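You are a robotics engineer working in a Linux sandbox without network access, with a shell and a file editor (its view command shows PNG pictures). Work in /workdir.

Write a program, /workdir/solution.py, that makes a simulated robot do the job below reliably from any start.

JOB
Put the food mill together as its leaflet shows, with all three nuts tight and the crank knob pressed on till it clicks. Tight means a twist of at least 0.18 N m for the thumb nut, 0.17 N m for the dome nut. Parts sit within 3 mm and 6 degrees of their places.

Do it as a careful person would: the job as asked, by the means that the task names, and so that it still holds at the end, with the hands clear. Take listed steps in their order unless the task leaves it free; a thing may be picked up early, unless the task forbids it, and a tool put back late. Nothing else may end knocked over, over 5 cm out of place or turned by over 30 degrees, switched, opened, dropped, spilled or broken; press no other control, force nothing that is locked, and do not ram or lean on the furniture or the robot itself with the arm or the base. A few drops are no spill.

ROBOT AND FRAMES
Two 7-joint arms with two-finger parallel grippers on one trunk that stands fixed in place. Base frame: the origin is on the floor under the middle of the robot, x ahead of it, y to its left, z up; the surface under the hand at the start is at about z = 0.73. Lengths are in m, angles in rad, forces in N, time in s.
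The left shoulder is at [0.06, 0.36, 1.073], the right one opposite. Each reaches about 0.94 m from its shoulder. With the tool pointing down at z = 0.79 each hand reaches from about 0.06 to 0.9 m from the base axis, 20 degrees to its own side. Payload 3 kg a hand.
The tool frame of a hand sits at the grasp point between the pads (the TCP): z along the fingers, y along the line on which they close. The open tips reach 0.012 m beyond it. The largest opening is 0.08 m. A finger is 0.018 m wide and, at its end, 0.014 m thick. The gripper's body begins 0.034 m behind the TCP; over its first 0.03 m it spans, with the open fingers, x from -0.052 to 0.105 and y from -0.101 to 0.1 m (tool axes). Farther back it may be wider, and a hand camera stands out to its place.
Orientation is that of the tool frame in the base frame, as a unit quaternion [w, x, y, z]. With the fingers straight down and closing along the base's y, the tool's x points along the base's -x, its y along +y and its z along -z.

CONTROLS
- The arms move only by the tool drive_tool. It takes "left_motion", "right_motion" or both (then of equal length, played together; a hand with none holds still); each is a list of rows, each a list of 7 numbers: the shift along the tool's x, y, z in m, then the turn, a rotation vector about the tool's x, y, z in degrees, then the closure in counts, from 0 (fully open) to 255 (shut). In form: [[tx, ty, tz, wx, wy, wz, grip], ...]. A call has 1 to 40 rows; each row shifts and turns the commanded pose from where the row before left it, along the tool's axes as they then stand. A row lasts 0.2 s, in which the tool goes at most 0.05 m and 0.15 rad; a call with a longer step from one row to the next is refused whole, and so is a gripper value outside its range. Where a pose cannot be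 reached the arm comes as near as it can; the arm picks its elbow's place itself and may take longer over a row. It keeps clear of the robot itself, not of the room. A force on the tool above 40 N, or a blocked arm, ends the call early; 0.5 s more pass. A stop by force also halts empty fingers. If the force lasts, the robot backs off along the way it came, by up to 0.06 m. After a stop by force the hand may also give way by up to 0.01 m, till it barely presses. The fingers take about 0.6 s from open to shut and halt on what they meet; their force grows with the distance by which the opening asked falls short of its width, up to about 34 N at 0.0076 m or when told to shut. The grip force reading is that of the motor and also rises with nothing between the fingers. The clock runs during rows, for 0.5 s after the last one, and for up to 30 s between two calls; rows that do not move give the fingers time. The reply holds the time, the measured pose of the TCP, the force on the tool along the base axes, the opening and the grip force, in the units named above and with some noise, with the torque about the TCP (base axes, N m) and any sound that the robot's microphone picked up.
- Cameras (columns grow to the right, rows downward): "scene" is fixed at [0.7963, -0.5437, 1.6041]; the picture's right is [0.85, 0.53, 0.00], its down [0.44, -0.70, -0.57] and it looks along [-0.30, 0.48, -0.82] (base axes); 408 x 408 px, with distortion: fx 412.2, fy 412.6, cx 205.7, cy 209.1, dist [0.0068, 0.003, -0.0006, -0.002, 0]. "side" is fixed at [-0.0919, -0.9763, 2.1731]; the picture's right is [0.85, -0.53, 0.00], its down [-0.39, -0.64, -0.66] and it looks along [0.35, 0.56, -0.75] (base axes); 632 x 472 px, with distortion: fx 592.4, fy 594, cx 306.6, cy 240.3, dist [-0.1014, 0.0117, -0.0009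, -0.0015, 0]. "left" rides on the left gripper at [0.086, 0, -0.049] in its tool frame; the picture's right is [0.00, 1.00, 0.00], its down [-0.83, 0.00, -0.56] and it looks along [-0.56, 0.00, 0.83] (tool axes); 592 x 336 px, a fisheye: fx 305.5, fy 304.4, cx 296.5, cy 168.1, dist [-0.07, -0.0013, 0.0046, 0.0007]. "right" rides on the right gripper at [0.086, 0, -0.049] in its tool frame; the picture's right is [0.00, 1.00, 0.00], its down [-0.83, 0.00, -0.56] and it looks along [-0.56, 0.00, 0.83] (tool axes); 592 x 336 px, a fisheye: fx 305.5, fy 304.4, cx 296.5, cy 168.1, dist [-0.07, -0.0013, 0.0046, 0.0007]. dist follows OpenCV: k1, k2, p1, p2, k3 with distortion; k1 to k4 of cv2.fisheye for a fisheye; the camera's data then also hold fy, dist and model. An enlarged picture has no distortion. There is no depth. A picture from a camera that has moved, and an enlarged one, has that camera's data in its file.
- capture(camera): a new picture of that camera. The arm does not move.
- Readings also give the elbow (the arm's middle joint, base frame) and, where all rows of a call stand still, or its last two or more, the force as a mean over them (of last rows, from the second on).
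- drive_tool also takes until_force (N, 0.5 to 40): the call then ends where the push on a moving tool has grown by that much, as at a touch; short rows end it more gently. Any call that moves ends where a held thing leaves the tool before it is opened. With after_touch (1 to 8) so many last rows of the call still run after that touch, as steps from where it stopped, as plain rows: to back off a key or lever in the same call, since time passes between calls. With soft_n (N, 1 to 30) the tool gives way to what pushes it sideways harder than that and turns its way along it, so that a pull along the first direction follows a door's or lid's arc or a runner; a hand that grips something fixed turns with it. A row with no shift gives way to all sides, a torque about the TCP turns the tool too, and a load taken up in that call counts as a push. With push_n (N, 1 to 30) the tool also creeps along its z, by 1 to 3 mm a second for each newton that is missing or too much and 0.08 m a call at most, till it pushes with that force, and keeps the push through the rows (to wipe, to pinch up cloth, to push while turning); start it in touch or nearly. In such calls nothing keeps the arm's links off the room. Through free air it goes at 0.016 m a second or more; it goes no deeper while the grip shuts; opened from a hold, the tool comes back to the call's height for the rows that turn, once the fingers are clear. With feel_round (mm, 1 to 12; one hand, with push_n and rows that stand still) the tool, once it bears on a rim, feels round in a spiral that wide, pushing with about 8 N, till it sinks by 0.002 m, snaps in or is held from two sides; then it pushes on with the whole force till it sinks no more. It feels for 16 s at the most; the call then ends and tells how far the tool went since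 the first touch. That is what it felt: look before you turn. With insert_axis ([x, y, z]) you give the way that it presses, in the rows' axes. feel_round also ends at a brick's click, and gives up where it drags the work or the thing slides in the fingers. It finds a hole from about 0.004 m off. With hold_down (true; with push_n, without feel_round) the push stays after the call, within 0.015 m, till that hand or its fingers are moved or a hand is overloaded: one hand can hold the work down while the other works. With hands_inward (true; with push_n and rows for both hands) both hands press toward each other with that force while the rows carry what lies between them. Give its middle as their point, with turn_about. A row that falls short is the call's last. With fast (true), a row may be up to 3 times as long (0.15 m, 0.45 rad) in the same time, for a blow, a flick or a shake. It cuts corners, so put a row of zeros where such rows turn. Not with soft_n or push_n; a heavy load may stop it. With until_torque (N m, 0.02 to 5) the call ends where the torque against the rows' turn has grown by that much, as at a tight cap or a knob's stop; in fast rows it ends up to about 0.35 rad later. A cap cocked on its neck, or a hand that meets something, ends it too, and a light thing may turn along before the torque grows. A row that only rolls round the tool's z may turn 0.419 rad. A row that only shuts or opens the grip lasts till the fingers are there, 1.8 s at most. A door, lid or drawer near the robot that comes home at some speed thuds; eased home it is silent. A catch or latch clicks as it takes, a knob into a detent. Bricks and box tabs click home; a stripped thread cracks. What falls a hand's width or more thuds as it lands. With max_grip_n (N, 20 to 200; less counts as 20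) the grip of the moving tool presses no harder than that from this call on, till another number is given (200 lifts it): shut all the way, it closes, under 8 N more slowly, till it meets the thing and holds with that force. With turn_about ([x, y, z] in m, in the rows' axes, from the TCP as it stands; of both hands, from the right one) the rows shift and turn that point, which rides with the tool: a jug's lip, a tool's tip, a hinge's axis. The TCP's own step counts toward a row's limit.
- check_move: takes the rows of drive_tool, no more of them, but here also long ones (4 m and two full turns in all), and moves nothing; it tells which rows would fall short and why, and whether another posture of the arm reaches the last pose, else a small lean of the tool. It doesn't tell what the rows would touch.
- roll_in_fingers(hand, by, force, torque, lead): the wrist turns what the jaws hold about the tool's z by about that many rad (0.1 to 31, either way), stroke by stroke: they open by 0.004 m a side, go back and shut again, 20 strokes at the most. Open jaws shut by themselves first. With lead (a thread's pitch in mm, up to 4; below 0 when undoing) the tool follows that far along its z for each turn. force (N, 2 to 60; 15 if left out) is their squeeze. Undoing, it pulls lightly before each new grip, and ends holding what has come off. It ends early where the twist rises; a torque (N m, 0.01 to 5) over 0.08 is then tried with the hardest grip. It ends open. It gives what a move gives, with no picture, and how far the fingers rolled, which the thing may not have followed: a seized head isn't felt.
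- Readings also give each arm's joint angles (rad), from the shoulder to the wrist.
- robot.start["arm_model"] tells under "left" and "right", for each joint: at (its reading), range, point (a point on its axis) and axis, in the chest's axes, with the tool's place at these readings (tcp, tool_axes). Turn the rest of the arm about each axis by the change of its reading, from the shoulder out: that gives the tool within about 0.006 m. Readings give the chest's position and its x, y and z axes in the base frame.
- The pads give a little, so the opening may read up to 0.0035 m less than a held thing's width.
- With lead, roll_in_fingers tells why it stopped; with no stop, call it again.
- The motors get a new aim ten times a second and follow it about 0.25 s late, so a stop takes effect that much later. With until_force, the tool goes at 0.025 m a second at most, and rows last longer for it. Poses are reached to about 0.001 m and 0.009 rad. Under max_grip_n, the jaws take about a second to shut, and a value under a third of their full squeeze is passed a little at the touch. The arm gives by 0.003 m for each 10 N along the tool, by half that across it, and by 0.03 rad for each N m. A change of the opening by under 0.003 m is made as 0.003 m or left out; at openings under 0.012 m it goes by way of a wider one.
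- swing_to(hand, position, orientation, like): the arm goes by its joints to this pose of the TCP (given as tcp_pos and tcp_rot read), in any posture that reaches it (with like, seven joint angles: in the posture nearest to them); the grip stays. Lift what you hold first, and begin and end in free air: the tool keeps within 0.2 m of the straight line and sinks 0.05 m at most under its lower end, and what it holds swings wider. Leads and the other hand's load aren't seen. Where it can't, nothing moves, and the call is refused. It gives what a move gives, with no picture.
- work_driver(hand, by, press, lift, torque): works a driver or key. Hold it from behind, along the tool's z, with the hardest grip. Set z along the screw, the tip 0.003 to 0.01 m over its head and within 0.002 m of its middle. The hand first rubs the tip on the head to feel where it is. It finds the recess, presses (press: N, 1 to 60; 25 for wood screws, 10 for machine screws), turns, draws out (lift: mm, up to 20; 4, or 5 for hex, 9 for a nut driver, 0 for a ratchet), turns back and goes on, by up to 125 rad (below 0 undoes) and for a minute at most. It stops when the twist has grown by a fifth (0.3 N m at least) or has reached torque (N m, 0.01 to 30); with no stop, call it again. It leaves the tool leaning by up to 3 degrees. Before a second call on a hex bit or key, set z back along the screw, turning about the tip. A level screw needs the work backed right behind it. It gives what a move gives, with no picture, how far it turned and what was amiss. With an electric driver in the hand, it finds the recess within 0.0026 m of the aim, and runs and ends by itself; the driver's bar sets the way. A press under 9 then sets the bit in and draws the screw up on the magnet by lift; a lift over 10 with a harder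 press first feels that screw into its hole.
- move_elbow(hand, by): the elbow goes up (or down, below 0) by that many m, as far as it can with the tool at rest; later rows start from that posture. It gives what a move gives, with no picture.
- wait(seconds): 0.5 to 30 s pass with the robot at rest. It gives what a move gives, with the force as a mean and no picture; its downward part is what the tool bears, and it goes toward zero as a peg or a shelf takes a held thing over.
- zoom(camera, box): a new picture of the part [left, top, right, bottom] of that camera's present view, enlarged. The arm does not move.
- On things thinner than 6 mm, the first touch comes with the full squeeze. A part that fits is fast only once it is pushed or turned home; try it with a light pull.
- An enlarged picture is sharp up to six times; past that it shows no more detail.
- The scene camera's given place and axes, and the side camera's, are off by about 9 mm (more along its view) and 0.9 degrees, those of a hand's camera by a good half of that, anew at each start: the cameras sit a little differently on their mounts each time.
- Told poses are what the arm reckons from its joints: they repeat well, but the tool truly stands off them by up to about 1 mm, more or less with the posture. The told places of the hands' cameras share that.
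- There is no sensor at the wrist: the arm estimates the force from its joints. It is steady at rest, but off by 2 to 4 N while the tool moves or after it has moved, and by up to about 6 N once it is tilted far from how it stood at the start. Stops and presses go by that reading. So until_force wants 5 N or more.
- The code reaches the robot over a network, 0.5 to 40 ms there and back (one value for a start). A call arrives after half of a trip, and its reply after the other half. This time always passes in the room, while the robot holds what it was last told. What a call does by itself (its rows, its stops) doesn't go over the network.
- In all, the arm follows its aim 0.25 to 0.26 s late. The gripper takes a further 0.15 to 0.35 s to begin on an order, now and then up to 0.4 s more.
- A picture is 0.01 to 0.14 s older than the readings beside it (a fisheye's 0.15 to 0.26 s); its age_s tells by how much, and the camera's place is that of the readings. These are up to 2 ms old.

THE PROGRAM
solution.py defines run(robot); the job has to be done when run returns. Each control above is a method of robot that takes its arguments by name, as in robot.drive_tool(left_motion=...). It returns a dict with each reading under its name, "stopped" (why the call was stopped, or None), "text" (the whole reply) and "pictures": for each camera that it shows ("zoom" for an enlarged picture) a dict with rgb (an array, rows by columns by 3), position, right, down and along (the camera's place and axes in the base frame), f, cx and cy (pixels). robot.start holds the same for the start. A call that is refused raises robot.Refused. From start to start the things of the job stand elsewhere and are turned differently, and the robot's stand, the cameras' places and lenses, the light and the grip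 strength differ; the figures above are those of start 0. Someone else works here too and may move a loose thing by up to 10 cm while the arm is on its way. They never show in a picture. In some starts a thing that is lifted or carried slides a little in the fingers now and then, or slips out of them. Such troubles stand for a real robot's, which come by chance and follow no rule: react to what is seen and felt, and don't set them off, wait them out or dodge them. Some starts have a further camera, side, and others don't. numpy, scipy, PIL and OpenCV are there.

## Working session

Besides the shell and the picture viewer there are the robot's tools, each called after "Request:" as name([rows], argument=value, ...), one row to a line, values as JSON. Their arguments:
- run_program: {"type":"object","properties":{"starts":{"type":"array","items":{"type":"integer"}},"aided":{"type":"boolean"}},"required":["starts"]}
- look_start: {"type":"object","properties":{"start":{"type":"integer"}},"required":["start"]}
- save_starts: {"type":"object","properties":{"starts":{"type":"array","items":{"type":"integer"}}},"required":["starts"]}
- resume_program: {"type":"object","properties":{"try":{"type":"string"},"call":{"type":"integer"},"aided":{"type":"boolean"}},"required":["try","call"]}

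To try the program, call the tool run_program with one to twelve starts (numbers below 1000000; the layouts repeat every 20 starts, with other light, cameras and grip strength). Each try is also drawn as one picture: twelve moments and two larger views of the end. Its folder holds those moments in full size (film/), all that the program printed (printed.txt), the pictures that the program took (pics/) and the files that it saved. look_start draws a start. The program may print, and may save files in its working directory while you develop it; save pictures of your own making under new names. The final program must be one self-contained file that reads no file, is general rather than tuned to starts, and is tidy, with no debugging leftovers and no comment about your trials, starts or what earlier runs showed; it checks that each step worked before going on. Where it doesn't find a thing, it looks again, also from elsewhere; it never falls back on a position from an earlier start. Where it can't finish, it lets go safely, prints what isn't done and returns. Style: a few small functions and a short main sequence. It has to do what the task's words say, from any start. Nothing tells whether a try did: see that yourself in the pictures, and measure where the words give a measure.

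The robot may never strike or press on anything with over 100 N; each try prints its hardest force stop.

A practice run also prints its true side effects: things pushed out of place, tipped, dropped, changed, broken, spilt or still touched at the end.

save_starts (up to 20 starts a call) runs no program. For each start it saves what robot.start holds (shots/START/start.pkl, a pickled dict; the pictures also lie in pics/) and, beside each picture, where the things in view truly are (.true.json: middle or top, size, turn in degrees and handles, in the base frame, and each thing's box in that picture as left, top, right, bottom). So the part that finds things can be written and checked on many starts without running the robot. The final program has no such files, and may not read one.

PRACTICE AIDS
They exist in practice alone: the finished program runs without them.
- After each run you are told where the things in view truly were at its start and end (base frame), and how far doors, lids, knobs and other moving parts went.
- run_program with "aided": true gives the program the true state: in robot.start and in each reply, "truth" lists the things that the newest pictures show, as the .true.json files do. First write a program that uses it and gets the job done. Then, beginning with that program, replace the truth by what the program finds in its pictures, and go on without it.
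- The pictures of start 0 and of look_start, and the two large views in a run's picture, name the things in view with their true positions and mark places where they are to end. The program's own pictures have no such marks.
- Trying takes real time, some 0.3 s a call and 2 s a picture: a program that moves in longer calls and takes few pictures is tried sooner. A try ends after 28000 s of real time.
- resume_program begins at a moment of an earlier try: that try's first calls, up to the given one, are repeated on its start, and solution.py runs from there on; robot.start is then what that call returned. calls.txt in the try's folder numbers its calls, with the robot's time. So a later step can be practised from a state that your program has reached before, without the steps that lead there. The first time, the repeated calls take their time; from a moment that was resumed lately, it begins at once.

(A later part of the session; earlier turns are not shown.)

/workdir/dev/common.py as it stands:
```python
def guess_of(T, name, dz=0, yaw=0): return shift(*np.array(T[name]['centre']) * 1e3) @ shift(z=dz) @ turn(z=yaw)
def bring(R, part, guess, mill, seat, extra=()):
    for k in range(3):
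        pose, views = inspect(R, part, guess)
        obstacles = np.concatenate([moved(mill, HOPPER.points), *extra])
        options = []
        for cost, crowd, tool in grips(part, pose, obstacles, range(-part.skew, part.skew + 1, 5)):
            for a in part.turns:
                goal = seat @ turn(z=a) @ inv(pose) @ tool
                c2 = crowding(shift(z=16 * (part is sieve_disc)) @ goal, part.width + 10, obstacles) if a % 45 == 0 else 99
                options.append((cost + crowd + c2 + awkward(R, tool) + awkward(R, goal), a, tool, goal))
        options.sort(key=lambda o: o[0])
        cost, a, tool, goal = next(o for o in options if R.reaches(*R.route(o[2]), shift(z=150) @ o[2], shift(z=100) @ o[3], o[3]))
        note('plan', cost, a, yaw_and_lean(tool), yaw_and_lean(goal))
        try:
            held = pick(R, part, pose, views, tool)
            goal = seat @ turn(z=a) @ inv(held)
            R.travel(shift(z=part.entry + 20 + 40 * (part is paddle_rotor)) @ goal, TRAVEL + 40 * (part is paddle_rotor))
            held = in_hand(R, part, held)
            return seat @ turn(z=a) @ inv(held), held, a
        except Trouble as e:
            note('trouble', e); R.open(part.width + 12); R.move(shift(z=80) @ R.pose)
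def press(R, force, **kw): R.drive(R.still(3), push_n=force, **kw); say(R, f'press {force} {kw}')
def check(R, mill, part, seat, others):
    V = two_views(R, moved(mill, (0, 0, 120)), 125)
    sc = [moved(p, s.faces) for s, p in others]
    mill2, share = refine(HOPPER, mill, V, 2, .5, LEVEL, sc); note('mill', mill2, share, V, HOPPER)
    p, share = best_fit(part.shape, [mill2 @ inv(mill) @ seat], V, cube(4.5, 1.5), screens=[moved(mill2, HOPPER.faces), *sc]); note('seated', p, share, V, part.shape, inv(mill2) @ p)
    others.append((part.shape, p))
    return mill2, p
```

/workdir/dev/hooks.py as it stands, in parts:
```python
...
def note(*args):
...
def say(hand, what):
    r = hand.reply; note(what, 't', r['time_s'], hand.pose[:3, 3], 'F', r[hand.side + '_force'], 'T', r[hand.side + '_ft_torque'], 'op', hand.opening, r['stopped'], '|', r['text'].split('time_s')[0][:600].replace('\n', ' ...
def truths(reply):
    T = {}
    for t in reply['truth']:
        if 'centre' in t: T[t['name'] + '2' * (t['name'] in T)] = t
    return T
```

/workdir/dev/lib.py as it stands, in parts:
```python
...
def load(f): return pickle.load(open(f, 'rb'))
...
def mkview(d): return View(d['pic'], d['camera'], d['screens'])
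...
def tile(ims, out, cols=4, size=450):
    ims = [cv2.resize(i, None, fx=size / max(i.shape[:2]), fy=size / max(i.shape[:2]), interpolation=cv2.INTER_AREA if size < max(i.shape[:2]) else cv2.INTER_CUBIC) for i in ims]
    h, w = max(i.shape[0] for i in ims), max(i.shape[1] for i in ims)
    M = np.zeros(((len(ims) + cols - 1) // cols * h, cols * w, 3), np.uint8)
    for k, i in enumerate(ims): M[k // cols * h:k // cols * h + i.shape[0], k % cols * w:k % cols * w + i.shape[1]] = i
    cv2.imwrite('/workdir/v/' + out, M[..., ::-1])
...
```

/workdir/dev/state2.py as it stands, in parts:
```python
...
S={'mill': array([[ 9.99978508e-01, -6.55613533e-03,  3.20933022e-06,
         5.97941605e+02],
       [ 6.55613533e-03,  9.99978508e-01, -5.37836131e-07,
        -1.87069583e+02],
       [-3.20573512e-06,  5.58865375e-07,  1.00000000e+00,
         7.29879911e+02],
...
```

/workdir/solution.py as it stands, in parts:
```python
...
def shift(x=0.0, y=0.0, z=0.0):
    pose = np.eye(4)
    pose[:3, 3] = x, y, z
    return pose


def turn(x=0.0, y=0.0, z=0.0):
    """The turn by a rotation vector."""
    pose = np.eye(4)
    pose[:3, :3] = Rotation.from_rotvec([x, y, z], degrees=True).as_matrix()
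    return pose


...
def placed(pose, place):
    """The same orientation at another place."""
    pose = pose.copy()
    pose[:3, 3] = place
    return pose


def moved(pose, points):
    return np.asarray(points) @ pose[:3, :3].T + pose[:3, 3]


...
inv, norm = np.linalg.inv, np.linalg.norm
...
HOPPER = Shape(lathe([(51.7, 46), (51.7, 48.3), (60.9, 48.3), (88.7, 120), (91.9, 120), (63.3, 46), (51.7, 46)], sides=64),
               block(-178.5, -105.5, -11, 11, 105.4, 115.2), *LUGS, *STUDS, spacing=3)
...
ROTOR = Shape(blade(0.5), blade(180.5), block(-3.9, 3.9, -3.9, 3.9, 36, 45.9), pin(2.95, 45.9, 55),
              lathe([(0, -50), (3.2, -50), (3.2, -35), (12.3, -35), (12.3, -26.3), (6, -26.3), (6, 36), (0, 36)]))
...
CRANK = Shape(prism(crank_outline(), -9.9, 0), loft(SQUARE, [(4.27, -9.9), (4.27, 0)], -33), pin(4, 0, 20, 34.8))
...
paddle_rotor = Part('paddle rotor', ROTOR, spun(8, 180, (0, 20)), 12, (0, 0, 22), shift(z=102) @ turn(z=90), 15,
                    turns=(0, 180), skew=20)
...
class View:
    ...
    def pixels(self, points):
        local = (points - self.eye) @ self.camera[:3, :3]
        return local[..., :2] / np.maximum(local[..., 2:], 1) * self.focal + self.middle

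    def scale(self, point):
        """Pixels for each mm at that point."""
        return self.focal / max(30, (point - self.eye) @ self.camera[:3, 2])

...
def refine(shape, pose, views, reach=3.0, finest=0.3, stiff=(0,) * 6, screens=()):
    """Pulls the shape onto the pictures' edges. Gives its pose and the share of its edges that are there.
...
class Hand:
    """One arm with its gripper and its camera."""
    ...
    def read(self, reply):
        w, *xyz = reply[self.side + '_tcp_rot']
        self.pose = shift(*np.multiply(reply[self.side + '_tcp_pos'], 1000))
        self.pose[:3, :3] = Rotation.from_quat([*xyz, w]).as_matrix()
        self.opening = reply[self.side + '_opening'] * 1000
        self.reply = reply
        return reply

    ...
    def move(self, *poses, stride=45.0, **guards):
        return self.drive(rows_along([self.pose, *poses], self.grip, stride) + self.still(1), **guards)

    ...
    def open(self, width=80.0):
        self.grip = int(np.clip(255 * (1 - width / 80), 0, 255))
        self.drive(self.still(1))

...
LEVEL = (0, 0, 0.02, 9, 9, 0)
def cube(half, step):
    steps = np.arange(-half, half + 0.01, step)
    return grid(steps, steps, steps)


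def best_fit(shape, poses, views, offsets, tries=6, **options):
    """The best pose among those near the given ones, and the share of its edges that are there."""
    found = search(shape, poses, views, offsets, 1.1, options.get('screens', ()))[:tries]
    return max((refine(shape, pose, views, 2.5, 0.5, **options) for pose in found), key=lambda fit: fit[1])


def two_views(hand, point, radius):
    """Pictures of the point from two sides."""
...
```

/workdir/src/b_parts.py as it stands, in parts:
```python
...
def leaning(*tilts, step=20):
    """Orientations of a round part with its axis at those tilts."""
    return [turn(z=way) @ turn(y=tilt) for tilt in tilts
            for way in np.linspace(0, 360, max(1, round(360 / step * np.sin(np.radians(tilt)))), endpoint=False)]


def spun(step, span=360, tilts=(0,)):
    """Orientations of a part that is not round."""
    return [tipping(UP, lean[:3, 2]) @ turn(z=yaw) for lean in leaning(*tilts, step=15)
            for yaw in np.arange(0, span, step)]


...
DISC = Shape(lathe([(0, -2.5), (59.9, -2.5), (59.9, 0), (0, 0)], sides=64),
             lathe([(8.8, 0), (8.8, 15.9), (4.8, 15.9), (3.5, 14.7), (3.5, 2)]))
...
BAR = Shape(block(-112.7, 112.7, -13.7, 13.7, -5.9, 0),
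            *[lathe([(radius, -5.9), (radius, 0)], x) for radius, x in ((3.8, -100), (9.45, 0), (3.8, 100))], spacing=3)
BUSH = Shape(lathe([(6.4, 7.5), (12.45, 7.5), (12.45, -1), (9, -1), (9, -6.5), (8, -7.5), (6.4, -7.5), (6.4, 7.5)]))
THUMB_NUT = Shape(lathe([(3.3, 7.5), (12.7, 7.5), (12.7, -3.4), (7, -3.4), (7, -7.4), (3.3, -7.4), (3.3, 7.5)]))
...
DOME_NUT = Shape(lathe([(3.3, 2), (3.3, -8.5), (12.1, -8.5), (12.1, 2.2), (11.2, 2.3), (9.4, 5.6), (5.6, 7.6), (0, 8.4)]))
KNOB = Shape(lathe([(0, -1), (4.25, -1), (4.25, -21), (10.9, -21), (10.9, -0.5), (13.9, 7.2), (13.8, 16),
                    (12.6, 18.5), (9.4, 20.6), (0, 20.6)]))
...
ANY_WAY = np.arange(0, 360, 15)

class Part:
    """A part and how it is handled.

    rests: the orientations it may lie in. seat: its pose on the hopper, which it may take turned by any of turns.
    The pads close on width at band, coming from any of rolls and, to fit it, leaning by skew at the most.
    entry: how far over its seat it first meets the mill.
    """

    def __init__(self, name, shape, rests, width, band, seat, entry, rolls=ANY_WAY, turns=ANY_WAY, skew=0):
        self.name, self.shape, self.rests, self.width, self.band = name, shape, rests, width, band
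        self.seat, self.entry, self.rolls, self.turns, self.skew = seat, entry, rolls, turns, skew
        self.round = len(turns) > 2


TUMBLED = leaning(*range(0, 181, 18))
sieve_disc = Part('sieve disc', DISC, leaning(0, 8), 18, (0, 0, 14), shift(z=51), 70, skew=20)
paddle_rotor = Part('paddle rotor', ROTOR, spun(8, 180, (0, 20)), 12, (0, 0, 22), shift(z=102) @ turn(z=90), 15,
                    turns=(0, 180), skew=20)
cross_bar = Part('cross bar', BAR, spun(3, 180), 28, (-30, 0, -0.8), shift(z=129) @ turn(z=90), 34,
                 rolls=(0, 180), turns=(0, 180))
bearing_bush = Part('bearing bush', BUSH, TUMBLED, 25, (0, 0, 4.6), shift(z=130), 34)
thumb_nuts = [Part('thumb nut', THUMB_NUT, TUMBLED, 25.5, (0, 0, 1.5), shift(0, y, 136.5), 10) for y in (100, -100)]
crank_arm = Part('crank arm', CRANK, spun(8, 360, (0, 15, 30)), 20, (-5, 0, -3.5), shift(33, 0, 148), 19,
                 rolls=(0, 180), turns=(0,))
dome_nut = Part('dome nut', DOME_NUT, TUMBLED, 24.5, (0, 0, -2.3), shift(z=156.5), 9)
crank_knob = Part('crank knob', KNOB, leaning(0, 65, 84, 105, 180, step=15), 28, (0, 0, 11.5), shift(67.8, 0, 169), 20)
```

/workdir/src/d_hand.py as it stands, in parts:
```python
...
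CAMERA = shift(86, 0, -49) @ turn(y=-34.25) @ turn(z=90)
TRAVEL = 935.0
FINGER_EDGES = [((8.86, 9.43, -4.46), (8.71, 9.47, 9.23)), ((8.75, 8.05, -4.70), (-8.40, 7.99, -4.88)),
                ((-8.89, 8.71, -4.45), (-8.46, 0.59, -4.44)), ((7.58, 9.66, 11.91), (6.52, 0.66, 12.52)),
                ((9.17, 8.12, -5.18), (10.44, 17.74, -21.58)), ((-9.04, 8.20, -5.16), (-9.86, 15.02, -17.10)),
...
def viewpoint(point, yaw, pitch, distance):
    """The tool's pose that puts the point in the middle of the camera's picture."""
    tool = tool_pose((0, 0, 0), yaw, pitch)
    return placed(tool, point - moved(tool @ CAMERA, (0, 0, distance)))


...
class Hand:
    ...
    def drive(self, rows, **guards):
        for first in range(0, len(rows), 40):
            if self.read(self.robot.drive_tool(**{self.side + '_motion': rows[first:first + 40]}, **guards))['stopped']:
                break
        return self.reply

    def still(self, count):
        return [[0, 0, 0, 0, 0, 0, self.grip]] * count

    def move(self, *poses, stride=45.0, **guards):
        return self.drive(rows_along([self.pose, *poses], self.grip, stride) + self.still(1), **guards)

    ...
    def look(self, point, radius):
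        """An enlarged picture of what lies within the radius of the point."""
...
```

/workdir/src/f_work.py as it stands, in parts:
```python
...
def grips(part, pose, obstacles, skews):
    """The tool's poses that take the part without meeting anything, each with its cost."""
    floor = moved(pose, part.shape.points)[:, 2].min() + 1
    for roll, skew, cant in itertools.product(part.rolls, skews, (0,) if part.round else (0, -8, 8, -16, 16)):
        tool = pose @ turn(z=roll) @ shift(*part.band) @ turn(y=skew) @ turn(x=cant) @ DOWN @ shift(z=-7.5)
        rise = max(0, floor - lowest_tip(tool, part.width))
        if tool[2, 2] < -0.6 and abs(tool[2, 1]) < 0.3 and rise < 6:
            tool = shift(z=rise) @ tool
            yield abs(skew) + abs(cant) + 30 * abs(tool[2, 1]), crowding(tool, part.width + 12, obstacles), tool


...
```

Request:
resume_program(try="009_start2", call=179, aided=true)

```text
start 2: the program ran to its end; ended at 769 s after 35 calls; force stops 0; side effects: none; picture: runs/010_start2/film.png
truly, at the start (base frame, m): mill hopper middle [0.561, -0.188, 0.799], turned -89.0 degrees; sieve disc middle [0.675, 0.175, 0.757], turned 90.0 degrees; paddle rotor middle [0.675, 0.025, 0.797], turned -90.0 degrees; cross bar middle [0.575, 0.1, 0.751], turned -90.0 degrees; bearing bush middle [0.517, -0.025, 0.747], turned -149.0 degrees; crank arm middle [0.507, 0.194, 0.763], turned -70.0 degrees; thumb nut middle [0.405, 0.22, 0.74], turned -83.0 degrees; thumb nut middle [0.426, 0.112, 0.747], turned -106.0 degrees; dome nut middle [0.434, 0.012, 0.748], turned 4.0 degrees; crank knob middle [0.51, 0.055, 0.761], turned 90.0 degrees; shaker beaker middle [0.63, 0.32, 0.796], turned -90.0 degrees; sealing ring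 middle [0.527, 0.325, 0.75], turned 90.0 degrees; mixing wheel middle [0.442, 0.325, 0.754], turned 90.0 degrees; mill parts board middle [0.58, 0.1, 0.744], turned -90.0 degrees; shaker lid middle [0.527, 0.418, 0.766], turned 90.0 degrees; drying board middle [0.487, 0.37, 0.739], turned -90.0 degrees
truly, at the end (base frame, m): mill hopper middle [0.558, -0.192, 0.799], turned -93.0 degrees; sieve disc middle [0.593, -0.194, 0.787], turned -37.0 degrees; paddle rotor middle [0.593, -0.194, 0.835], turned -92.0 degrees; cross bar middle [0.593, -0.195, 0.856], turned -93.0 degrees; bearing bush middle [0.593, -0.194, 0.86], turned -81.0 degrees; crank arm middle [0.507, 0.194, 0.763], turned -70.0 degrees; thumb nut middle [0.599, -0.094, 0.866], turned -50.0 degrees; thumb nut middle [0.587, -0.294, 0.866], turned -163.0 degrees; dome nut middle [0.434, 0.012, 0.748], turned 4.0 degrees; crank knob middle [0.51, 0.055, 0.761], turned 90.0 degrees; wooden tray middle [0.56, -0.455, 0.747], turned -90.0 degrees; tea towel middle [0.538, -0.479, 0.759], its own corners [[0.687, -0.434, 0.737], [0.55, -0.457, 0.737], [0.418, -0.553, 0.748], [0.509, -0.492, 0.788]], 19% lying open; food mill leaflet middle [0.943, -0.244, 0.863], turned -103.0 degrees; spout cap middle [0.442, 0.41, 0.748], turned 90.0 degrees; goat cheese round middle [0.417, 0.623, 0.748], turned 90.0 degrees; shaker lid middle [0.527, 0.418, 0.766], turned 90.0 degrees
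```

```bash
cd /workdir; cat $(ls -d runs/010*)/log.txt | cut -c1-420
```

```text
mill [ 593.41 -192.73  729.85]/[ 0.  0. -2.] 0.58 #1
   truth [('mill hopp', [0.558, -0.191, 0.799], -92.0), ('thumb nut', [0.597, -0.093, 0.866], -49.0), ('thumb nut', [0.59, -0.292, 0.866], -159.0)]
roll 0.25 t 615.50 [ 589.6 -292.2  876.2] F [-1.4, -3.0, 1.1] T [0.38, -0.07, 0.1] op 39.60 the twist at the wrist rose to the torque asked for |  {'fingers rolled': 0.384, 'strokes': 2}
   truth [('mill hopp', [0.558, -0.191, 0.799], -92.0), ('thumb nut', [0.597, -0.093, 0.866], -49.0), ('thumb nut', [0.59, -0.292, 0.866], -159.0)]
roll 0.3 t 632.50 [ 589.7 -292.4  876.7] F [-2.2, -2.7, -0.5] T [0.32, -0.24, 0.02] op 39.20 None |  {'fingers rolled': 2.007, 'strokes': 3}
   truth [('mill hopp', [0.558, -0.191, 0.799], -92.0), ('thumb nut', [0.597, -0.093, 0.866], -49.0), ('thumb nut', [0.59, -0.292, 0.866], -159.0)]
roll 0.35 t 657.50 [ 589.8 -292.   876.6] F [-0.6, -2.5, -1.4] T [0.34, -0.02, 0.07] op 39.60 None |  {'fingers rolled': 2.007, 'strokes': 3}
   truth [('mill hopp', [0.558, -0.192, 0.799], -92.0), ('thumb nut', [0.598, -0.093, 0.866], -49.0), ('thumb nut', [0.59, -0.293, 0.866], -160.0)]
roll 0.4 t 681.80 [ 589.1 -292.2  876.8] F [-2.7, -1.6, 1.3] T [0.24, -0.17, 0.09] op 37.80 None |  {'fingers rolled': 2.007, 'strokes': 3}
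   truth [('mill hopp', [0.558, -0.192, 0.799], -92.0), ('thumb nut', [0.598, -0.093, 0.866], -49.0), ('thumb nut', [0.589, -0.293, 0.866], -161.0)]
roll 0.5 t 705.80 [ 587.9 -292.8  877. ] F [-1.9, -2.0, 0.4] T [0.32, -0.2, -0.04] op 39.40 None |  {'fingers rolled': 2.007, 'strokes': 3}
   truth [('mill hopp', [0.558, -0.192, 0.799], -93.0), ('thumb nut', [0.598, -0.094, 0.866], -50.0), ('thumb nut', [0.588, -0.294, 0.866], -162.0)]
roll 0.6 t 730.20 [ 588.1 -294.   877.2] F [-2.1, -0.6, -0.1] T [0.03, -0.03, 0.39] op 39.40 None |  {'fingers rolled': 2.007, 'strokes': 3}
   truth [('mill hopp', [0.558, -0.192, 0.799], -93.0), ('thumb nut', [0.598, -0.094, 0.866], -50.0), ('thumb nut', [0.588, -0.294, 0.866], -163.0)]
roll 0.8 t 746.10 [ 588.  -293.3  877.8] F [-1.1, -2.0, -0.6] T [0.27, -0.12, 0.07] op 39.60 None |  {'fingers rolled': 2.007, 'strokes': 2}
   truth [('mill hopp', [0.558, -0.192, 0.799], -93.0), ('thumb nut', [0.599, -0.094, 0.866], -50.0), ('thumb nut', [0.588, -0.294, 0.866], -163.0)]
roll 1.0 t 768.90 [ 586.8 -294.4  877.6] F [-1.1, -2.7, 0.2] T [0.39, -0.07, 0.08] op 39.20 None |  {'fingers rolled': 2.007, 'strokes': 2}
   truth [('mill hopp', [0.558, -0.192, 0.799], -93.0), ('thumb nut', [0.599, -0.094, 0.866], -50.0), ('thumb nut', [0.587, -0.294, 0.866], -163.0)]
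```

```bash
cd /workdir; ls runs | tail -4; cat > dev/e9.py <<'EOF'
def tr(R):
    T = truths(R.robot.capture(camera='scene')); T.update(truths(R.robot.capture(camera='right')))
    note('   truth', [(k[:9], t['centre'], t['yaw']) for k, t in T.items() if k.startswith(('dome', 'mill h', 'crank', 'paddle'))])
def run(robot):
    R, L = hands = Hand(robot, 'right'), Hand(robot, 'left')
    R.mount, L.mount, old, T = S['R'], S['L'], S['mill'], S['T']
    R.open(40)
    V = two_views(R, moved(old, (0, 0, 120)), 135)
    mill, share = best_fit(HOPPER, [old @ turn(z=a) for a in range(-6, 7, 2)], V, cube(12, 2), stiff=LEVEL); note('mill', mill, share, V, HOPPER)
    mill, share = refine(HOPPER, mill, V, 2, .5, LEVEL); note('mill', mill, share, V, HOPPER)
    others = [(p.shape, mill @ p.seat) for p in (cross_bar, bearing_bush, *thumb_nuts)]
    rotor, share = best_fit(ROTOR, [mill @ paddle_rotor.seat @ turn(z=a) for a in range(-15, 16, 3)], V, cube(1.5, 1.5), stiff=LEVEL, screens=[moved(mill, HOPPER.faces)] + [moved(p, s.faces) for s, p in others]); note('rotor', rotor, share, V, ROTOR, inv(mill) @ rotor)
    axis = rotor @ inv(paddle_rotor.seat)
    axis = placed(axis, mill[:3, 3])
    for part, dz, yaw in ((crank_arm, -5, T['crank arm']['yaw']), (dome_nut, 0, 0)):
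        guess = guess_of(T, part.name, dz, yaw)
        if part is crank_arm:
            V = two_views(R, guess[:3, 3], 60)
            guess, share = best_fit(CRANK, [guess, guess @ turn(z=180)], V, cube(9, 1.5)); note('crank', guess, share, V, CRANK)
        goal, held, a = bring(R, part, guess, mill, axis @ part.seat, [moved(p, s.points) for s, p in others])
        R.move(shift(z=part.entry + 3) @ goal, stride=10); say(R, 'above')
        R.move(shift(z=-4) @ goal, stride=1.5, until_force=7)
        say(R, 'down'); note('rel', R.pose[:3, 3] - goal[:3, 3])
        if part is dome_nut:
            for k in range(4):
                R.read(robot.roll_in_fingers(hand='right', by=12 if k < 2 else 6, force=15, torque=0.22, lead=1)); say(R, 'roll'); note('rel', R.pose[:3, 3] - goal[:3, 3]); tr(R)
                if R.reply['stopped']: break
        elif R.pose[2, 3] - goal[2, 3] > 1.5:
            press(R, 10, feel_round=4); note('rel', R.pose[:3, 3] - goal[:3, 3])
        R.open(part.width + 10); R.move(shift(z=100) @ R.pose)
        mill, p = check(R, mill, part, axis @ part.seat @ turn(z=a), others)
        pickle.dump(dict(mill=mill, R=R.mount, L=L.mount, T=T, others=[p for _, p in others]), open(f'state_{part.name[:4]}.pkl', 'wb'))
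EOF
cat src/*.py dev/hooks.py dev/common.py dev/state2.py dev/e9.py > solution.py; python -c "import ast;ast.parse(open('solution.py').read())"
```

```text
008_start3
009_start18
009_start2
010_start2
```

Request:
resume_program(try="009_start2", call=179, aided=true)

```text
start 2: the program ran to its end; ended at 834 s after 79 calls; force stops 0; side effects: none; picture: runs/011_start2/film.png
truly, at the start (base frame, m): mill hopper middle [0.561, -0.188, 0.799], turned -89.0 degrees; sieve disc middle [0.675, 0.175, 0.757], turned 90.0 degrees; paddle rotor middle [0.675, 0.025, 0.797], turned -90.0 degrees; cross bar middle [0.575, 0.1, 0.751], turned -90.0 degrees; bearing bush middle [0.517, -0.025, 0.747], turned -149.0 degrees; crank arm middle [0.507, 0.194, 0.763], turned -70.0 degrees; thumb nut middle [0.405, 0.22, 0.74], turned -83.0 degrees; thumb nut middle [0.426, 0.112, 0.747], turned -106.0 degrees; dome nut middle [0.434, 0.012, 0.748], turned 4.0 degrees; crank knob middle [0.51, 0.055, 0.761], turned 90.0 degrees; shaker beaker middle [0.63, 0.32, 0.796], turned -90.0 degrees; sealing ring middle [0.527, 0.325, 0.75], turned 90.0 degrees; mixing wheel middle [0.442, 0.325, 0.754], turned 90.0 degrees; mill parts board middle [0.58, 0.1, 0.744], turned -90.0 degrees; shaker lid middle [0.527, 0.418, 0.766], turned 90.0 degrees; drying board middle [0.487, 0.37, 0.739], turned -90.0 degrees
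truly, at the end (base frame, m): mill hopper middle [0.558, -0.191, 0.799], turned -92.0 degrees; sieve disc middle [0.593, -0.194, 0.787], turned -38.0 degrees; paddle rotor middle [0.593, -0.194, 0.835], turned -48.0 degrees; cross bar middle [0.594, -0.193, 0.856], turned -92.0 degrees; bearing bush middle [0.593, -0.193, 0.86], turned -128.0 degrees; crank arm middle [0.575, -0.179, 0.816], turned 8.0 degrees; thumb nut middle [0.597, -0.093, 0.866], turned -49.0 degrees; thumb nut middle [0.59, -0.292, 0.866], turned -159.0 degrees; dome nut middle [0.593, -0.194, 0.892], turned 52.0 degrees; crank knob middle [0.51, 0.055, 0.761], turned 90.0 degrees; spout cap middle [0.442, 0.41, 0.748], turned 90.0 degrees; goat cheese round middle [0.417, 0.623, 0.748], turned 90.0 degrees; tea towel middle [0.538, -0.479, 0.759], its own corners [[0.687, -0.434, 0.737], [0.55, -0.457, 0.737], [0.418, -0.553, 0.748], [0.509, -0.492, 0.788]], 19% lying open; wooden tray middle [0.56, -0.455, 0.747], turned -90.0 degrees; shaker lid middle [0.527, 0.418, 0.766], turned 90.0 degrees; mixing wheel middle [0.442, 0.325, 0.754], turned 90.0 degrees
```

```bash
cd /workdir; cat $(ls -d runs/0* | tail -1)/log.txt | cut -c1-330
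```

```text
mill [ 593.43 -192.73  729.88]/[ 0.   0.  -2.1] 0.57 #1
mill [ 593.43 -192.73  729.89]/[ 0.   0.  -2.1] 0.57 #2
rotor [ 593.06 -192.36  831.98]/[-0.   0.  88.5] 0.87 [ -0.38   0.36 102.1 ]/[-0.   0.  90.6] #3
crank [506.75 194.26 759.22]/[ -0.   -0.2 -70.5] 0.91 #4
inspect crank arm [506.63 194.62 758.91]/[  0.1  -0.  -70.5] 0.93 #5
plan 5.06 0 (np.float64(109.53906948369962), array([ 0.03, -0.06,  0.  ])) (np.float64(178.50841584558998), array([-0.,  0.,  0.]))
pregrasp crank arm [506.44 194.53 759.1 ]/[  0.   -0.1 -70.5] 0.79 [ 0.02 -0.21  0.19]/[-0. -0. -0.] #6
at grasp [ 0.31 -0.52 -0.7 ]/[-0.2  0.1 -0.2] None
closed 17.60
in hand crank arm [506.47 194.46 786.63]/[  0.2   0.5 -70.5] 0.91 [-0.04 -0.5   2.42]/[-0.1 -0.5  0. ] #7
in hand crank arm [ 623.63 -193.95  915.86]/[ 0.   0.4 -1.8] 0.91 [-2.31 -0.04  0.42]/[-0.  -0.5  0. ] #8
above t 631.20 [ 634.1 -192.9  906.7] F [-3.4, -2.4, -2.3] T [0.21, -0.27, 0.27] op 17.60 None |  {}
down t 635.40 [ 634.6 -194.8  882.6] F [-2.5, -1.7, 0.4] T [0.19, -0.16, 0.2] op 17.60 None |  {}
rel [ 0.55 -1.   -2.87]
mill [ 593.49 -192.71  729.84]/[ 0.   0.  -2.1] 0.70 #9
seated [ 622.07 -188.43  873.98]/[ 0.7 -1.3 -1.8] 0.23 [ 28.4    5.33 144.14]/[ 0.7 -1.2  0.4] #10
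inspect dome nut [433.48  11.66 749.39]/[  1.2   5.3 174.9] 0.75 #11
plan 0.62 45 (np.float64(59.28059359932911), array([-3.41,  0.96,  0.  ])) (np.float64(28.5084158456105), array([-0.,  0.,  0.]))
pregrasp dome nut [433.48  11.36 748.48]/[ -2.6   2.2 120. ] 0.89 [-0.24 -0.08 -0.92]/[-2.  -0.5 45.7] #12
at grasp [-0.26  0.59 -0.25]/[0.1 0.1 0.6] None
closed 24.20
in hand dome nut [433.47  11.57 778.36]/[ 0.6 -1.  46.5] 0.92 [-0.26  0.37  0.06]/[-2.  -4.3 27.8] #13
in hand dome nut [ 592.93 -193.06  915.42]/[-0.3  0.  49.5] 0.92 [-0.02  0.02  0.04]/[ 0.9  0.  -6. ] #14
above t 672.30 [ 593.6 -191.8  903.9] F [-2.1, -2.6, -1.1] T [0.24, -0.05, 0.3] op 24.20 None |  {}
down t 674.20 [ 593.7 -192.   897.4] F [-1.7, -1.5, 0.5] T [0.29, -0.25, 0.21] op 24.20 stopped in row 7 (right hand): the force on the tool changed by as much as was asked; the commanded pose now lies on the row's line, as far along as the tool got |  {'stopped in row 7 (right hand)': "the force on the tool changed by as much a
rel [0.09 0.6  5.43]
roll t 725.10 [ 595.1 -190.9  898.1] F [-1.7, -1.8, -0.9] T [0.18, -0.15, 0.12] op 38.50 None |  {'fingers rolled': 12.008, 'strokes': 6}
rel [1.49 1.7  6.13]
   truth [('mill hopp', [0.558, -0.191, 0.799], -92.0), ('paddle ro', [0.594, -0.194, 0.835], -38.0), ('crank arm', [0.576, -0.178, 0.816], 8.0), ('dome nut', [0.594, -0.194, 0.893], -11.0), ('crank kno', [0.51, 0.055, 0.761], 90.0)]
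roll t 777.00 [ 596.2 -190.5  901.5] F [-1.3, -2.9, 0.2] T [0.32, -0.19, 0.17] op 37.20 None |  {'fingers rolled': 12.008, 'strokes': 6}
rel [2.59 2.1  9.53]
   truth [('mill hopp', [0.558, -0.191, 0.799], -92.0), ('paddle ro', [0.593, -0.194, 0.835], 164.0), ('crank arm', [0.616, -0.2, 0.816], -146.0), ('dome nut', [0.593, -0.194, 0.892], 21.0), ('crank kno', [0.51, 0.055, 0.761], 90.0)]
roll t 796.90 [ 595.7 -191.6  901.8] F [-0.3, -2.3, 0.1] T [0.3, 0.06, 0.06] op 36.30 None |  {'fingers rolled': 6.004, 'strokes': 3}
rel [2.09 1.   9.83]
   truth [('mill hopp', [0.558, -0.191, 0.799], -92.0), ('paddle ro', [0.593, -0.194, 0.835], -86.0), ('crank arm', [0.59, -0.17, 0.815], -35.0), ('dome nut', [0.593, -0.194, 0.892], 36.0), ('crank kno', [0.51, 0.055, 0.761], 90.0)]
roll t 825.20 [ 596.  -191.9  901.6] F [-0.6, -2.0, -1.7] T [0.3, -0.07, 0.01] op 36.30 None |  {'fingers rolled': 6.004, 'strokes': 3}
rel [2.39 0.7  9.63]
   truth [('mill hopp', [0.558, -0.191, 0.799], -92.0), ('paddle ro', [0.593, -0.194, 0.835], -48.0), ('crank arm', [0.575, -0.179, 0.816], 8.0), ('dome nut', [0.593, -0.194, 0.892], 52.0), ('crank kno', [0.51, 0.055, 0.761], 90.0)]
mill [ 593.32 -192.96  729.8 ]/[ 0.   0.  -2.2] 0.70 #15
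seated [ 592.44 -193.76  891.44]/[-1.5 -2.1 -8.1] 0.75 [ -0.85  -0.84 161.64]/[-1.4 -2.1 -6. ] #16
```

```bash
cd /workdir/dev; python - <<'EOF'
from lib import *
r='/workdir/runs/011_start2/'
ims=[cv2.imread(r+f'n{k:03d}.jpg')[...,::-1] for k in (6,7,8)]
a=cv2.imread(r+'n003.jpg')[...,::-1]; ims.append(a[:,:a.shape[1]//2])
tile(ims,'a.png',2,620)
EOF
```

```text
(no output)
```

View /workdir/v/a.png

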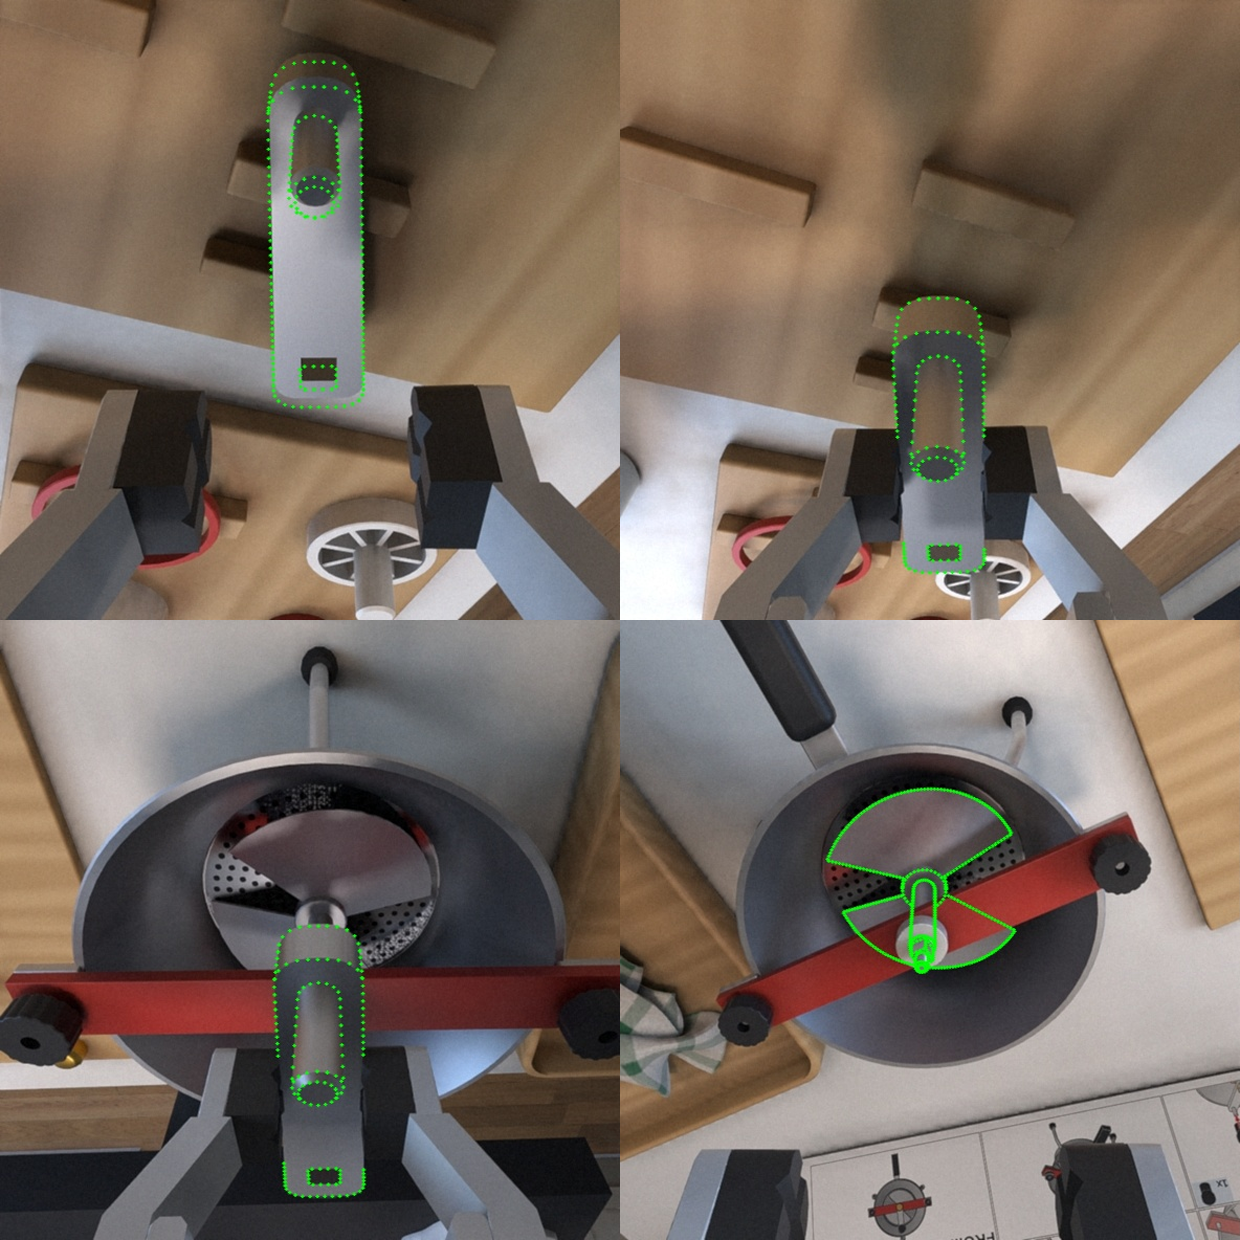

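```bash
cd /workdir; python - <<'EOF'
import re
p='src/b_parts.py'; s=open(p).read()
i=s.index('class Part:')
s=s[:i]+'''class Part:
    """A part and how it is handled.

    rests: the orientations it may lie in. seat: its pose on the hopper, which it may take turned by any of turns.
    The pads close on width at one of holds and, to fit it, lean by skew at the most.
    entry: how far over its seat it first meets the mill.
    """

    def __init__(self, name, shape, rests, width, holds, seat, entry, turns=ANY_WAY, skew=0):
        self.name, self.shape, self.rests, self.width, self.holds = name, shape, rests, width, holds
        self.seat, self.entry, self.turns, self.skew, self.round = seat, entry, turns, skew, len(turns) > 2


def all_round(height):
    return [shift(z=height) @ turn(z=way) for way in ANY_WAY]


TUMBLED = leaning(*range(0, 181, 18))
sieve_disc = Part('sieve disc', DISC, leaning(0, 8), 18, all_round(14), shift(z=51), 70, skew=20)
paddle_rotor = Part('paddle rotor', ROTOR, spun(8, 180, (0, 20)), 12, all_round(22), shift(z=102) @ turn(z=90), 15,
                    turns=(0, 180), skew=20)
cross_bar = Part('cross bar', BAR, spun(3, 180), 28, [turn(z=way) @ shift(-30, 0, -0.8) for way in (0, 180)],
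                 shift(z=129) @ turn(z=90), 34, turns=(0, 180))
bearing_bush = Part('bearing bush', BUSH, TUMBLED, 25, all_round(4.6), shift(z=130), 34)
thumb_nuts = [Part('thumb nut', THUMB_NUT, TUMBLED, 25.5, all_round(1.5), shift(0, y, 136.5), 10) for y in (100, -100)]
crank_arm = Part('crank arm', CRANK, spun(8, 360, (0, 15, 30)), 21, [shift(-27, 0, -3.5) @ turn(z=way) for way in (0, 180)],
                 shift(33, 0, 148), 19, turns=(0,))
dome_nut = Part('dome nut', DOME_NUT, TUMBLED, 24.5, all_round(-2.3), shift(z=156.5), 9)
crank_knob = Part('crank knob', KNOB, leaning(0, 65, 84, 105, 180, step=15), 28, all_round(11.5), shift(67.8, 0, 169), 20)


'''
open(p,'w').write(s)
p='src/f_work.py'; s=open(p).read()
s=s.replace("for roll, skew, cant in itertools.product(part.rolls, skews,","for hold, skew, cant in itertools.product(part.holds, skews,").replace("pose @ turn(z=roll) @ shift(*part.band) @ turn(y=skew)","pose @ hold @ turn(y=skew)")
open(p,'w').write(s)
p='src/d_hand.py'; s=open(p).read()
s=s.replace("self.grip, stride) + self.still(1), **guards)","self.grip, stride) + self.still(SETTLE), **guards)").replace("TRAVEL = 935.0\n","TRAVEL = 935.0\nSETTLE = 4\n")
open(p,'w').write(s)
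s=open('dev/e9.py').read()
s=s.replace("    R.open(40)\n","""    R.open(40)
    global SETTLE
    for SETTLE in (1, 2, 3, 5):
        pt = moved(old, (0, 0, 120)); tool = viewpoint(pt, 30, 5, 250)
        R.move(shift(z=100) @ tool); R.move(tool, stride=35); z0 = R.pose[2, 3]
        a = R.look(pt, 60); R.drive(R.still(8)); b = R.look(pt, 60)
        g = [cv2.cvtColor(v.rgb, cv2.COLOR_RGB2GRAY).astype('f4')[100:400, 150:450] for v in (a, b)]
        note('settle', SETTLE, 'shift px', np.array(cv2.phaseCorrelate(*g)[0]), 'px/mm', a.scale(pt), 'told', b.pixels(pt) - a.pixels(pt), R.pose[2, 3] - z0)
    SETTLE = 4
""")
s=s.replace("say(R, 'above')\n","say(R, 'above'); note('above', R.pose @ held, 0., [R.look(moved(R.pose, (10, 0, 18)), 55)], part.shape)\n")
s=s.replace("        if part is dome_nut:\n","        note('down', R.pose @ held, 0., [R.look(moved(R.pose, (10, 0, 18)), 55)], part.shape)\n        if part is dome_nut:\n")
s=s.replace("by=12 if k < 2 else 6","by=6").replace("range(4):","range(3):")
open('dev/e9.py','w').write(s)
EOF
cat src/*.py dev/hooks.py dev/common.py dev/state2.py dev/e9.py > solution.py; python -c "import ast;ast.parse(open('solution.py').read())"
python - <<'EOF'
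import pickle,numpy as np
np.set_printoptions(precision=3,suppress=True)
S=pickle.load(open('/workdir/shots/2/start.pkl','rb'))
m=S['arm_model']['left']
print(type(m)); 
print(m)
EOF
```

```text
<class 'dict'>
{'at': [0.21974, -0.32481, 0.14259, 2.26003, 0.04765, 1.20271, 0.33598], 'range': [[-2.86234, 2.86234], [-1.72788, 1.72788], [-2.86234, 2.86234], [0.10472, 3.03687], [-2.86234, 2.86234], [-0.57596, 3.12414], [-3.64774, 2.07694]], 'point': [[0.06, 0.36, 0.0], [0.06, 0.36, 0.0], [-0.0384, 0.382, 0.2995], [0.0345, 0.3537, 0.3255], [0.3993, 0.2214, 0.2646], [0.3993, 0.2214, 0.2646], [0.4825, 0.1923, 0.1577]], 'axis': [[0.0, 0.0, -1.0], [0.218, 0.976, 0.0], [0.3115, -0.0696, -0.9477], [0.3472, 0.9367, 0.0454], [-0.8807, 0.3091, 0.3589], [0.3315, 0.9435, 0.0009], [-0.0012, -0.0005, 1.0]], 'slides': [False, False, False, False, False, False, False], 'tcp': [0.4826, 0.1923, 0.0577], 'tool_axes': [[-1.0, 0.0018, -0.0012], [0.0018, 1.0, 0.0005], [0.0012, 0.0005, -1.0]]}
```

Request:
resume_program(try="009_start2", call=179, aided=true)

```text
start 2: the program ran to its end; ended at 809 s after 100 calls; force stops 0; side effects: none; picture: runs/012_start2/film.png
truly, at the start (base frame, m): mill hopper middle [0.561, -0.188, 0.799], turned -89.0 degrees; sieve disc middle [0.675, 0.175, 0.757], turned 90.0 degrees; paddle rotor middle [0.675, 0.025, 0.797], turned -90.0 degrees; cross bar middle [0.575, 0.1, 0.751], turned -90.0 degrees; bearing bush middle [0.517, -0.025, 0.747], turned -149.0 degrees; crank arm middle [0.507, 0.194, 0.763], turned -70.0 degrees; thumb nut middle [0.405, 0.22, 0.74], turned -83.0 degrees; thumb nut middle [0.426, 0.112, 0.747], turned -106.0 degrees; dome nut middle [0.434, 0.012, 0.748], turned 4.0 degrees; crank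 knob middle [0.51, 0.055, 0.761], turned 90.0 degrees; shaker beaker middle [0.63, 0.32, 0.796], turned -90.0 degrees; sealing ring middle [0.527, 0.325, 0.75], turned 90.0 degrees; mixing wheel middle [0.442, 0.325, 0.754], turned 90.0 degrees; mill parts board middle [0.58, 0.1, 0.744], turned -90.0 degrees; shaker lid middle [0.527, 0.418, 0.766], turned 90.0 degrees; drying board middle [0.487, 0.37, 0.739], turned -90.0 degrees
truly, at the end (base frame, m): mill hopper middle [0.558, -0.191, 0.799], turned -92.0 degrees; sieve disc middle [0.594, -0.194, 0.787], turned -37.0 degrees; paddle rotor middle [0.594, -0.193, 0.835], turned -17.0 degrees; cross bar middle [0.594, -0.193, 0.856], turned -92.0 degrees; bearing bush middle [0.594, -0.192, 0.861], turned -179.0 degrees; crank arm middle [0.605, -0.158, 0.88], turned 73.0 degrees; thumb nut middle [0.597, -0.093, 0.866], turned -49.0 degrees; thumb nut middle [0.59, -0.292, 0.866], turned -159.0 degrees; dome nut middle [0.596, -0.191, 0.893], turned -12.0 degrees; crank knob middle [0.51, 0.055, 0.761], turned 90.0 degrees; spout cap middle [0.442, 0.41, 0.748], turned 90.0 degrees; goat cheese round middle [0.417, 0.623, 0.748], turned 90.0 degrees; tea towel middle [0.538, -0.479, 0.759], its own corners [[0.687, -0.434, 0.737], [0.55, -0.457, 0.737], [0.418, -0.553, 0.748], [0.509, -0.492, 0.788]], 19% lying open; wooden tray middle [0.56, -0.455, 0.747], turned -90.0 degrees; shaker lid middle [0.527, 0.418, 0.766], turned 90.0 degrees; mixing wheel middle [0.442, 0.325, 0.754], turned 90.0 degrees
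```

```bash
cd /workdir; cat $(ls -d runs/0* | tail -1)/log.txt | cut -c1-260
```

```text
settle 1 shift px [-0.01 -0.58] px/mm 4.58 told [ 0.06 -0.55] 0.20
settle 2 shift px [ 0.11 -1.07] px/mm 4.54 told [ 0.05 -0.49] 0.20
settle 3 shift px [ 0.03 -0.34] px/mm 4.59 told [-0.01  0.09] 0.00
settle 5 shift px [0.05 4.34] px/mm 4.58 told [0.01 4.01] 0.10
mill [ 593.37 -192.56  729.82]/[ 0.  0. -2.] 0.58 #1
mill [ 593.38 -192.55  729.78]/[-0.  0. -2.] 0.58 #2
rotor [ 593.32 -192.08  830.73]/[ 0.   0.  88.5] 0.85 [ -0.07   0.47 100.95]/[ 0.  -0.  90.6] #3
crank [506.53 194.58 758.24]/[  0.1   0.1 -70.4] 0.95 #4
inspect crank arm [506.68 194.68 758.48]/[  0.1   0.1 -70.4] 0.96 #5
plan 4.97 0 (np.float64(109.59062427406872), array([0.15, 0.  , 0.  ])) (np.float64(178.5262041917964), array([0., 0., 0.]))
pregrasp crank arm [506.55 194.59 758.56]/[  0.1   0.1 -70.4] 0.91 [ 0.04 -0.16  0.08]/[ 0.  0. -0.] #6
at grasp [-0.05 -0.13 -0.37]/[-0.4 -0.2  0.1] None
closed 20.50
in hand crank arm [506.93 194.64 786.21]/[  0.3   0.3 -70.5] 0.90 [-0.12 -0.08  1.72]/[ 0.1 -0.2  0. ] #7
in hand crank arm [ 627.78 -192.88  917.36]/[-0.1 -0.2 -1.2] 0.90 [ 0.03 -0.03 -0.06]/[-0.1 -0.  -0. ] #8
above t 660.80 [ 599.6 -192.9  906.2] F [-1.3, -0.4, -0.8] T [0.03, -0.13, 0.27] op 20.50 None |  {}
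above [ 626.58 -193.72  900.28]/[-0.  -0.3 -1.7] 0.00 #9
down t 665.20 [ 599.8 -192.3  883.3] F [-2.6, -3.8, -0.5] T [0.56, -0.29, 0.24] op 20.50 stopped in row 19 (right hand): the force on the tool changed by as much as was asked; the commanded pose now lies on the row's line, as far along as the tool got |  {'sto
rel [ 0.39  0.39 -0.52]
down [ 626.75 -192.89  877.22]/[ 0.1  0.1 -1.2] 0.00 #10
mill [ 593.46 -192.7   729.83]/[-0.   0.  -2.2] 0.69 #11
seated [ 626.93 -193.23  875.84]/[ 0.1  6.5 -1. ] 0.87 [ 33.46   0.73 146.  ]/[-0.   6.5  1.1] #12
inspect dome nut [433.62  11.82 748.74]/[-2.7 -0.1  5.5] 0.78 #13
plan 1.28 45 (np.float64(64.05362888977692), array([-2.69, -0.19,  0.  ])) (np.float64(13.526204191882329), array([0., 0., 0.]))
pregrasp dome nut [433.48  11.8  748.57]/[ -1.8   2.2 104.4] 0.92 [ 0.01  0.14 -0.16]/[ 0.1 -0.2 10.3] #14
at grasp [0.19 0.53 0.16]/[ 0.1 -0.1  0.3] None
closed 24.00
in hand dome nut [432.79  11.7  778.01]/[ 0.7 -0.9 30.2] 0.95 [-0.28  0.33  0.83]/[-2.9 -2.5 63.8] #15
in hand dome nut [ 593.87 -192.37  916.03]/[  0.1   0.3 -41.4] 0.93 [-0.07 -0.33  0.09]/[-5.3  2.3 85.1] #16
above t 708.90 [ 593.  -191.7  904.5] F [0.1, -2.2, 1.0] T [0.16, 0.13, 0.15] op 24.00 None |  {}
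above [ 592.99 -191.87  898.53]/[ 0.2 -0.1 43.4] 0.00 #17
down t 711.10 [ 593.8 -191.8  897.9] F [-0.4, -1.9, 1.1] T [0.23, 0.0, 0.02] op 24.00 stopped in row 8 (right hand): the force on the tool changed by as much as was asked; the commanded pose now lies on the row's line, as far along as the tool got |  {'stopped
rel [0.41 0.56 5.65]
down [ 593.81 -191.99  891.93]/[-0.1 -0.2 43.3] 0.00 #18
roll t 739.30 [ 593.3 -192.6  898.1] F [-1.5, -4.5, -0.4] T [0.54, -0.09, 0.1] op 38.50 None |  {'fingers rolled': 6.004, 'strokes': 4}
rel [-0.09 -0.24  5.85]
   truth [('mill hopp', [0.558, -0.191, 0.799], -92.0), ('paddle ro', [0.594, -0.194, 0.835], -75.0), ('crank arm', [0.629, -0.185, 0.88], 15.0), ('dome nut', [0.595, -0.194, 0.893], -42.0), ('crank kno', [0.51, 0.055, 0.761], 90.0)]
roll t 768.30 [ 594.6 -191.7  898.2] F [-1.4, -2.8, 0.1] T [0.4, -0.14, 0.07] op 37.40 None |  {'fingers rolled': 6.004, 'strokes': 4}
rel [1.21 0.66 5.95]
   truth [('mill hopp', [0.558, -0.191, 0.799], -92.0), ('paddle ro', [0.595, -0.193, 0.835], -55.0), ('crank arm', [0.624, -0.171, 0.88], 35.0), ('dome nut', [0.596, -0.191, 0.893], -27.0), ('crank kno', [0.51, 0.055, 0.761], 90.0)]
roll t 797.10 [ 595.5 -191.7  898.1] F [-1.2, -1.9, -1.6] T [0.21, 0.03, 0.1] op 37.40 None |  {'fingers rolled': 6.004, 'strokes': 4}
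rel [2.11 0.66 5.85]
   truth [('mill hopp', [0.558, -0.191, 0.799], -92.0), ('paddle ro', [0.594, -0.193, 0.835], -17.0), ('crank arm', [0.605, -0.158, 0.88], 73.0), ('dome nut', [0.596, -0.191, 0.893], -12.0), ('crank kno', [0.51, 0.055, 0.761], 90.0)]
mill [ 593.34 -192.81  729.85]/[-0.   0.  -2.1] 0.70 #19
seated [ 595.09 -191.16  893.1 ]/[ -0.8  -1.2 -27.2] 0.78 [  1.68   1.71 163.25]/[ -0.8  -1.3 -25.1] #20
```

```bash
cd /workdir/dev; python - <<'EOF'
from lib import *
r='/workdir/runs/012_start2/'
ims=[cv2.imread(r+f'n{k:03d}.jpg')[...,::-1] for k in (9,10)]
for k in (12,20):
  d=load(r+f'n{k:03d}.pkl')
  for v in d['views']:
    v=mkview(v); c=v.pixels(np.array([610,-190,880.])); im=cv2.getRectSubPix(v.rgb,(260,260),tuple(map(float,c))); ims.append(im)
tile(ims,'a.png',3,500)
EOF
```

```text
(no output)
```

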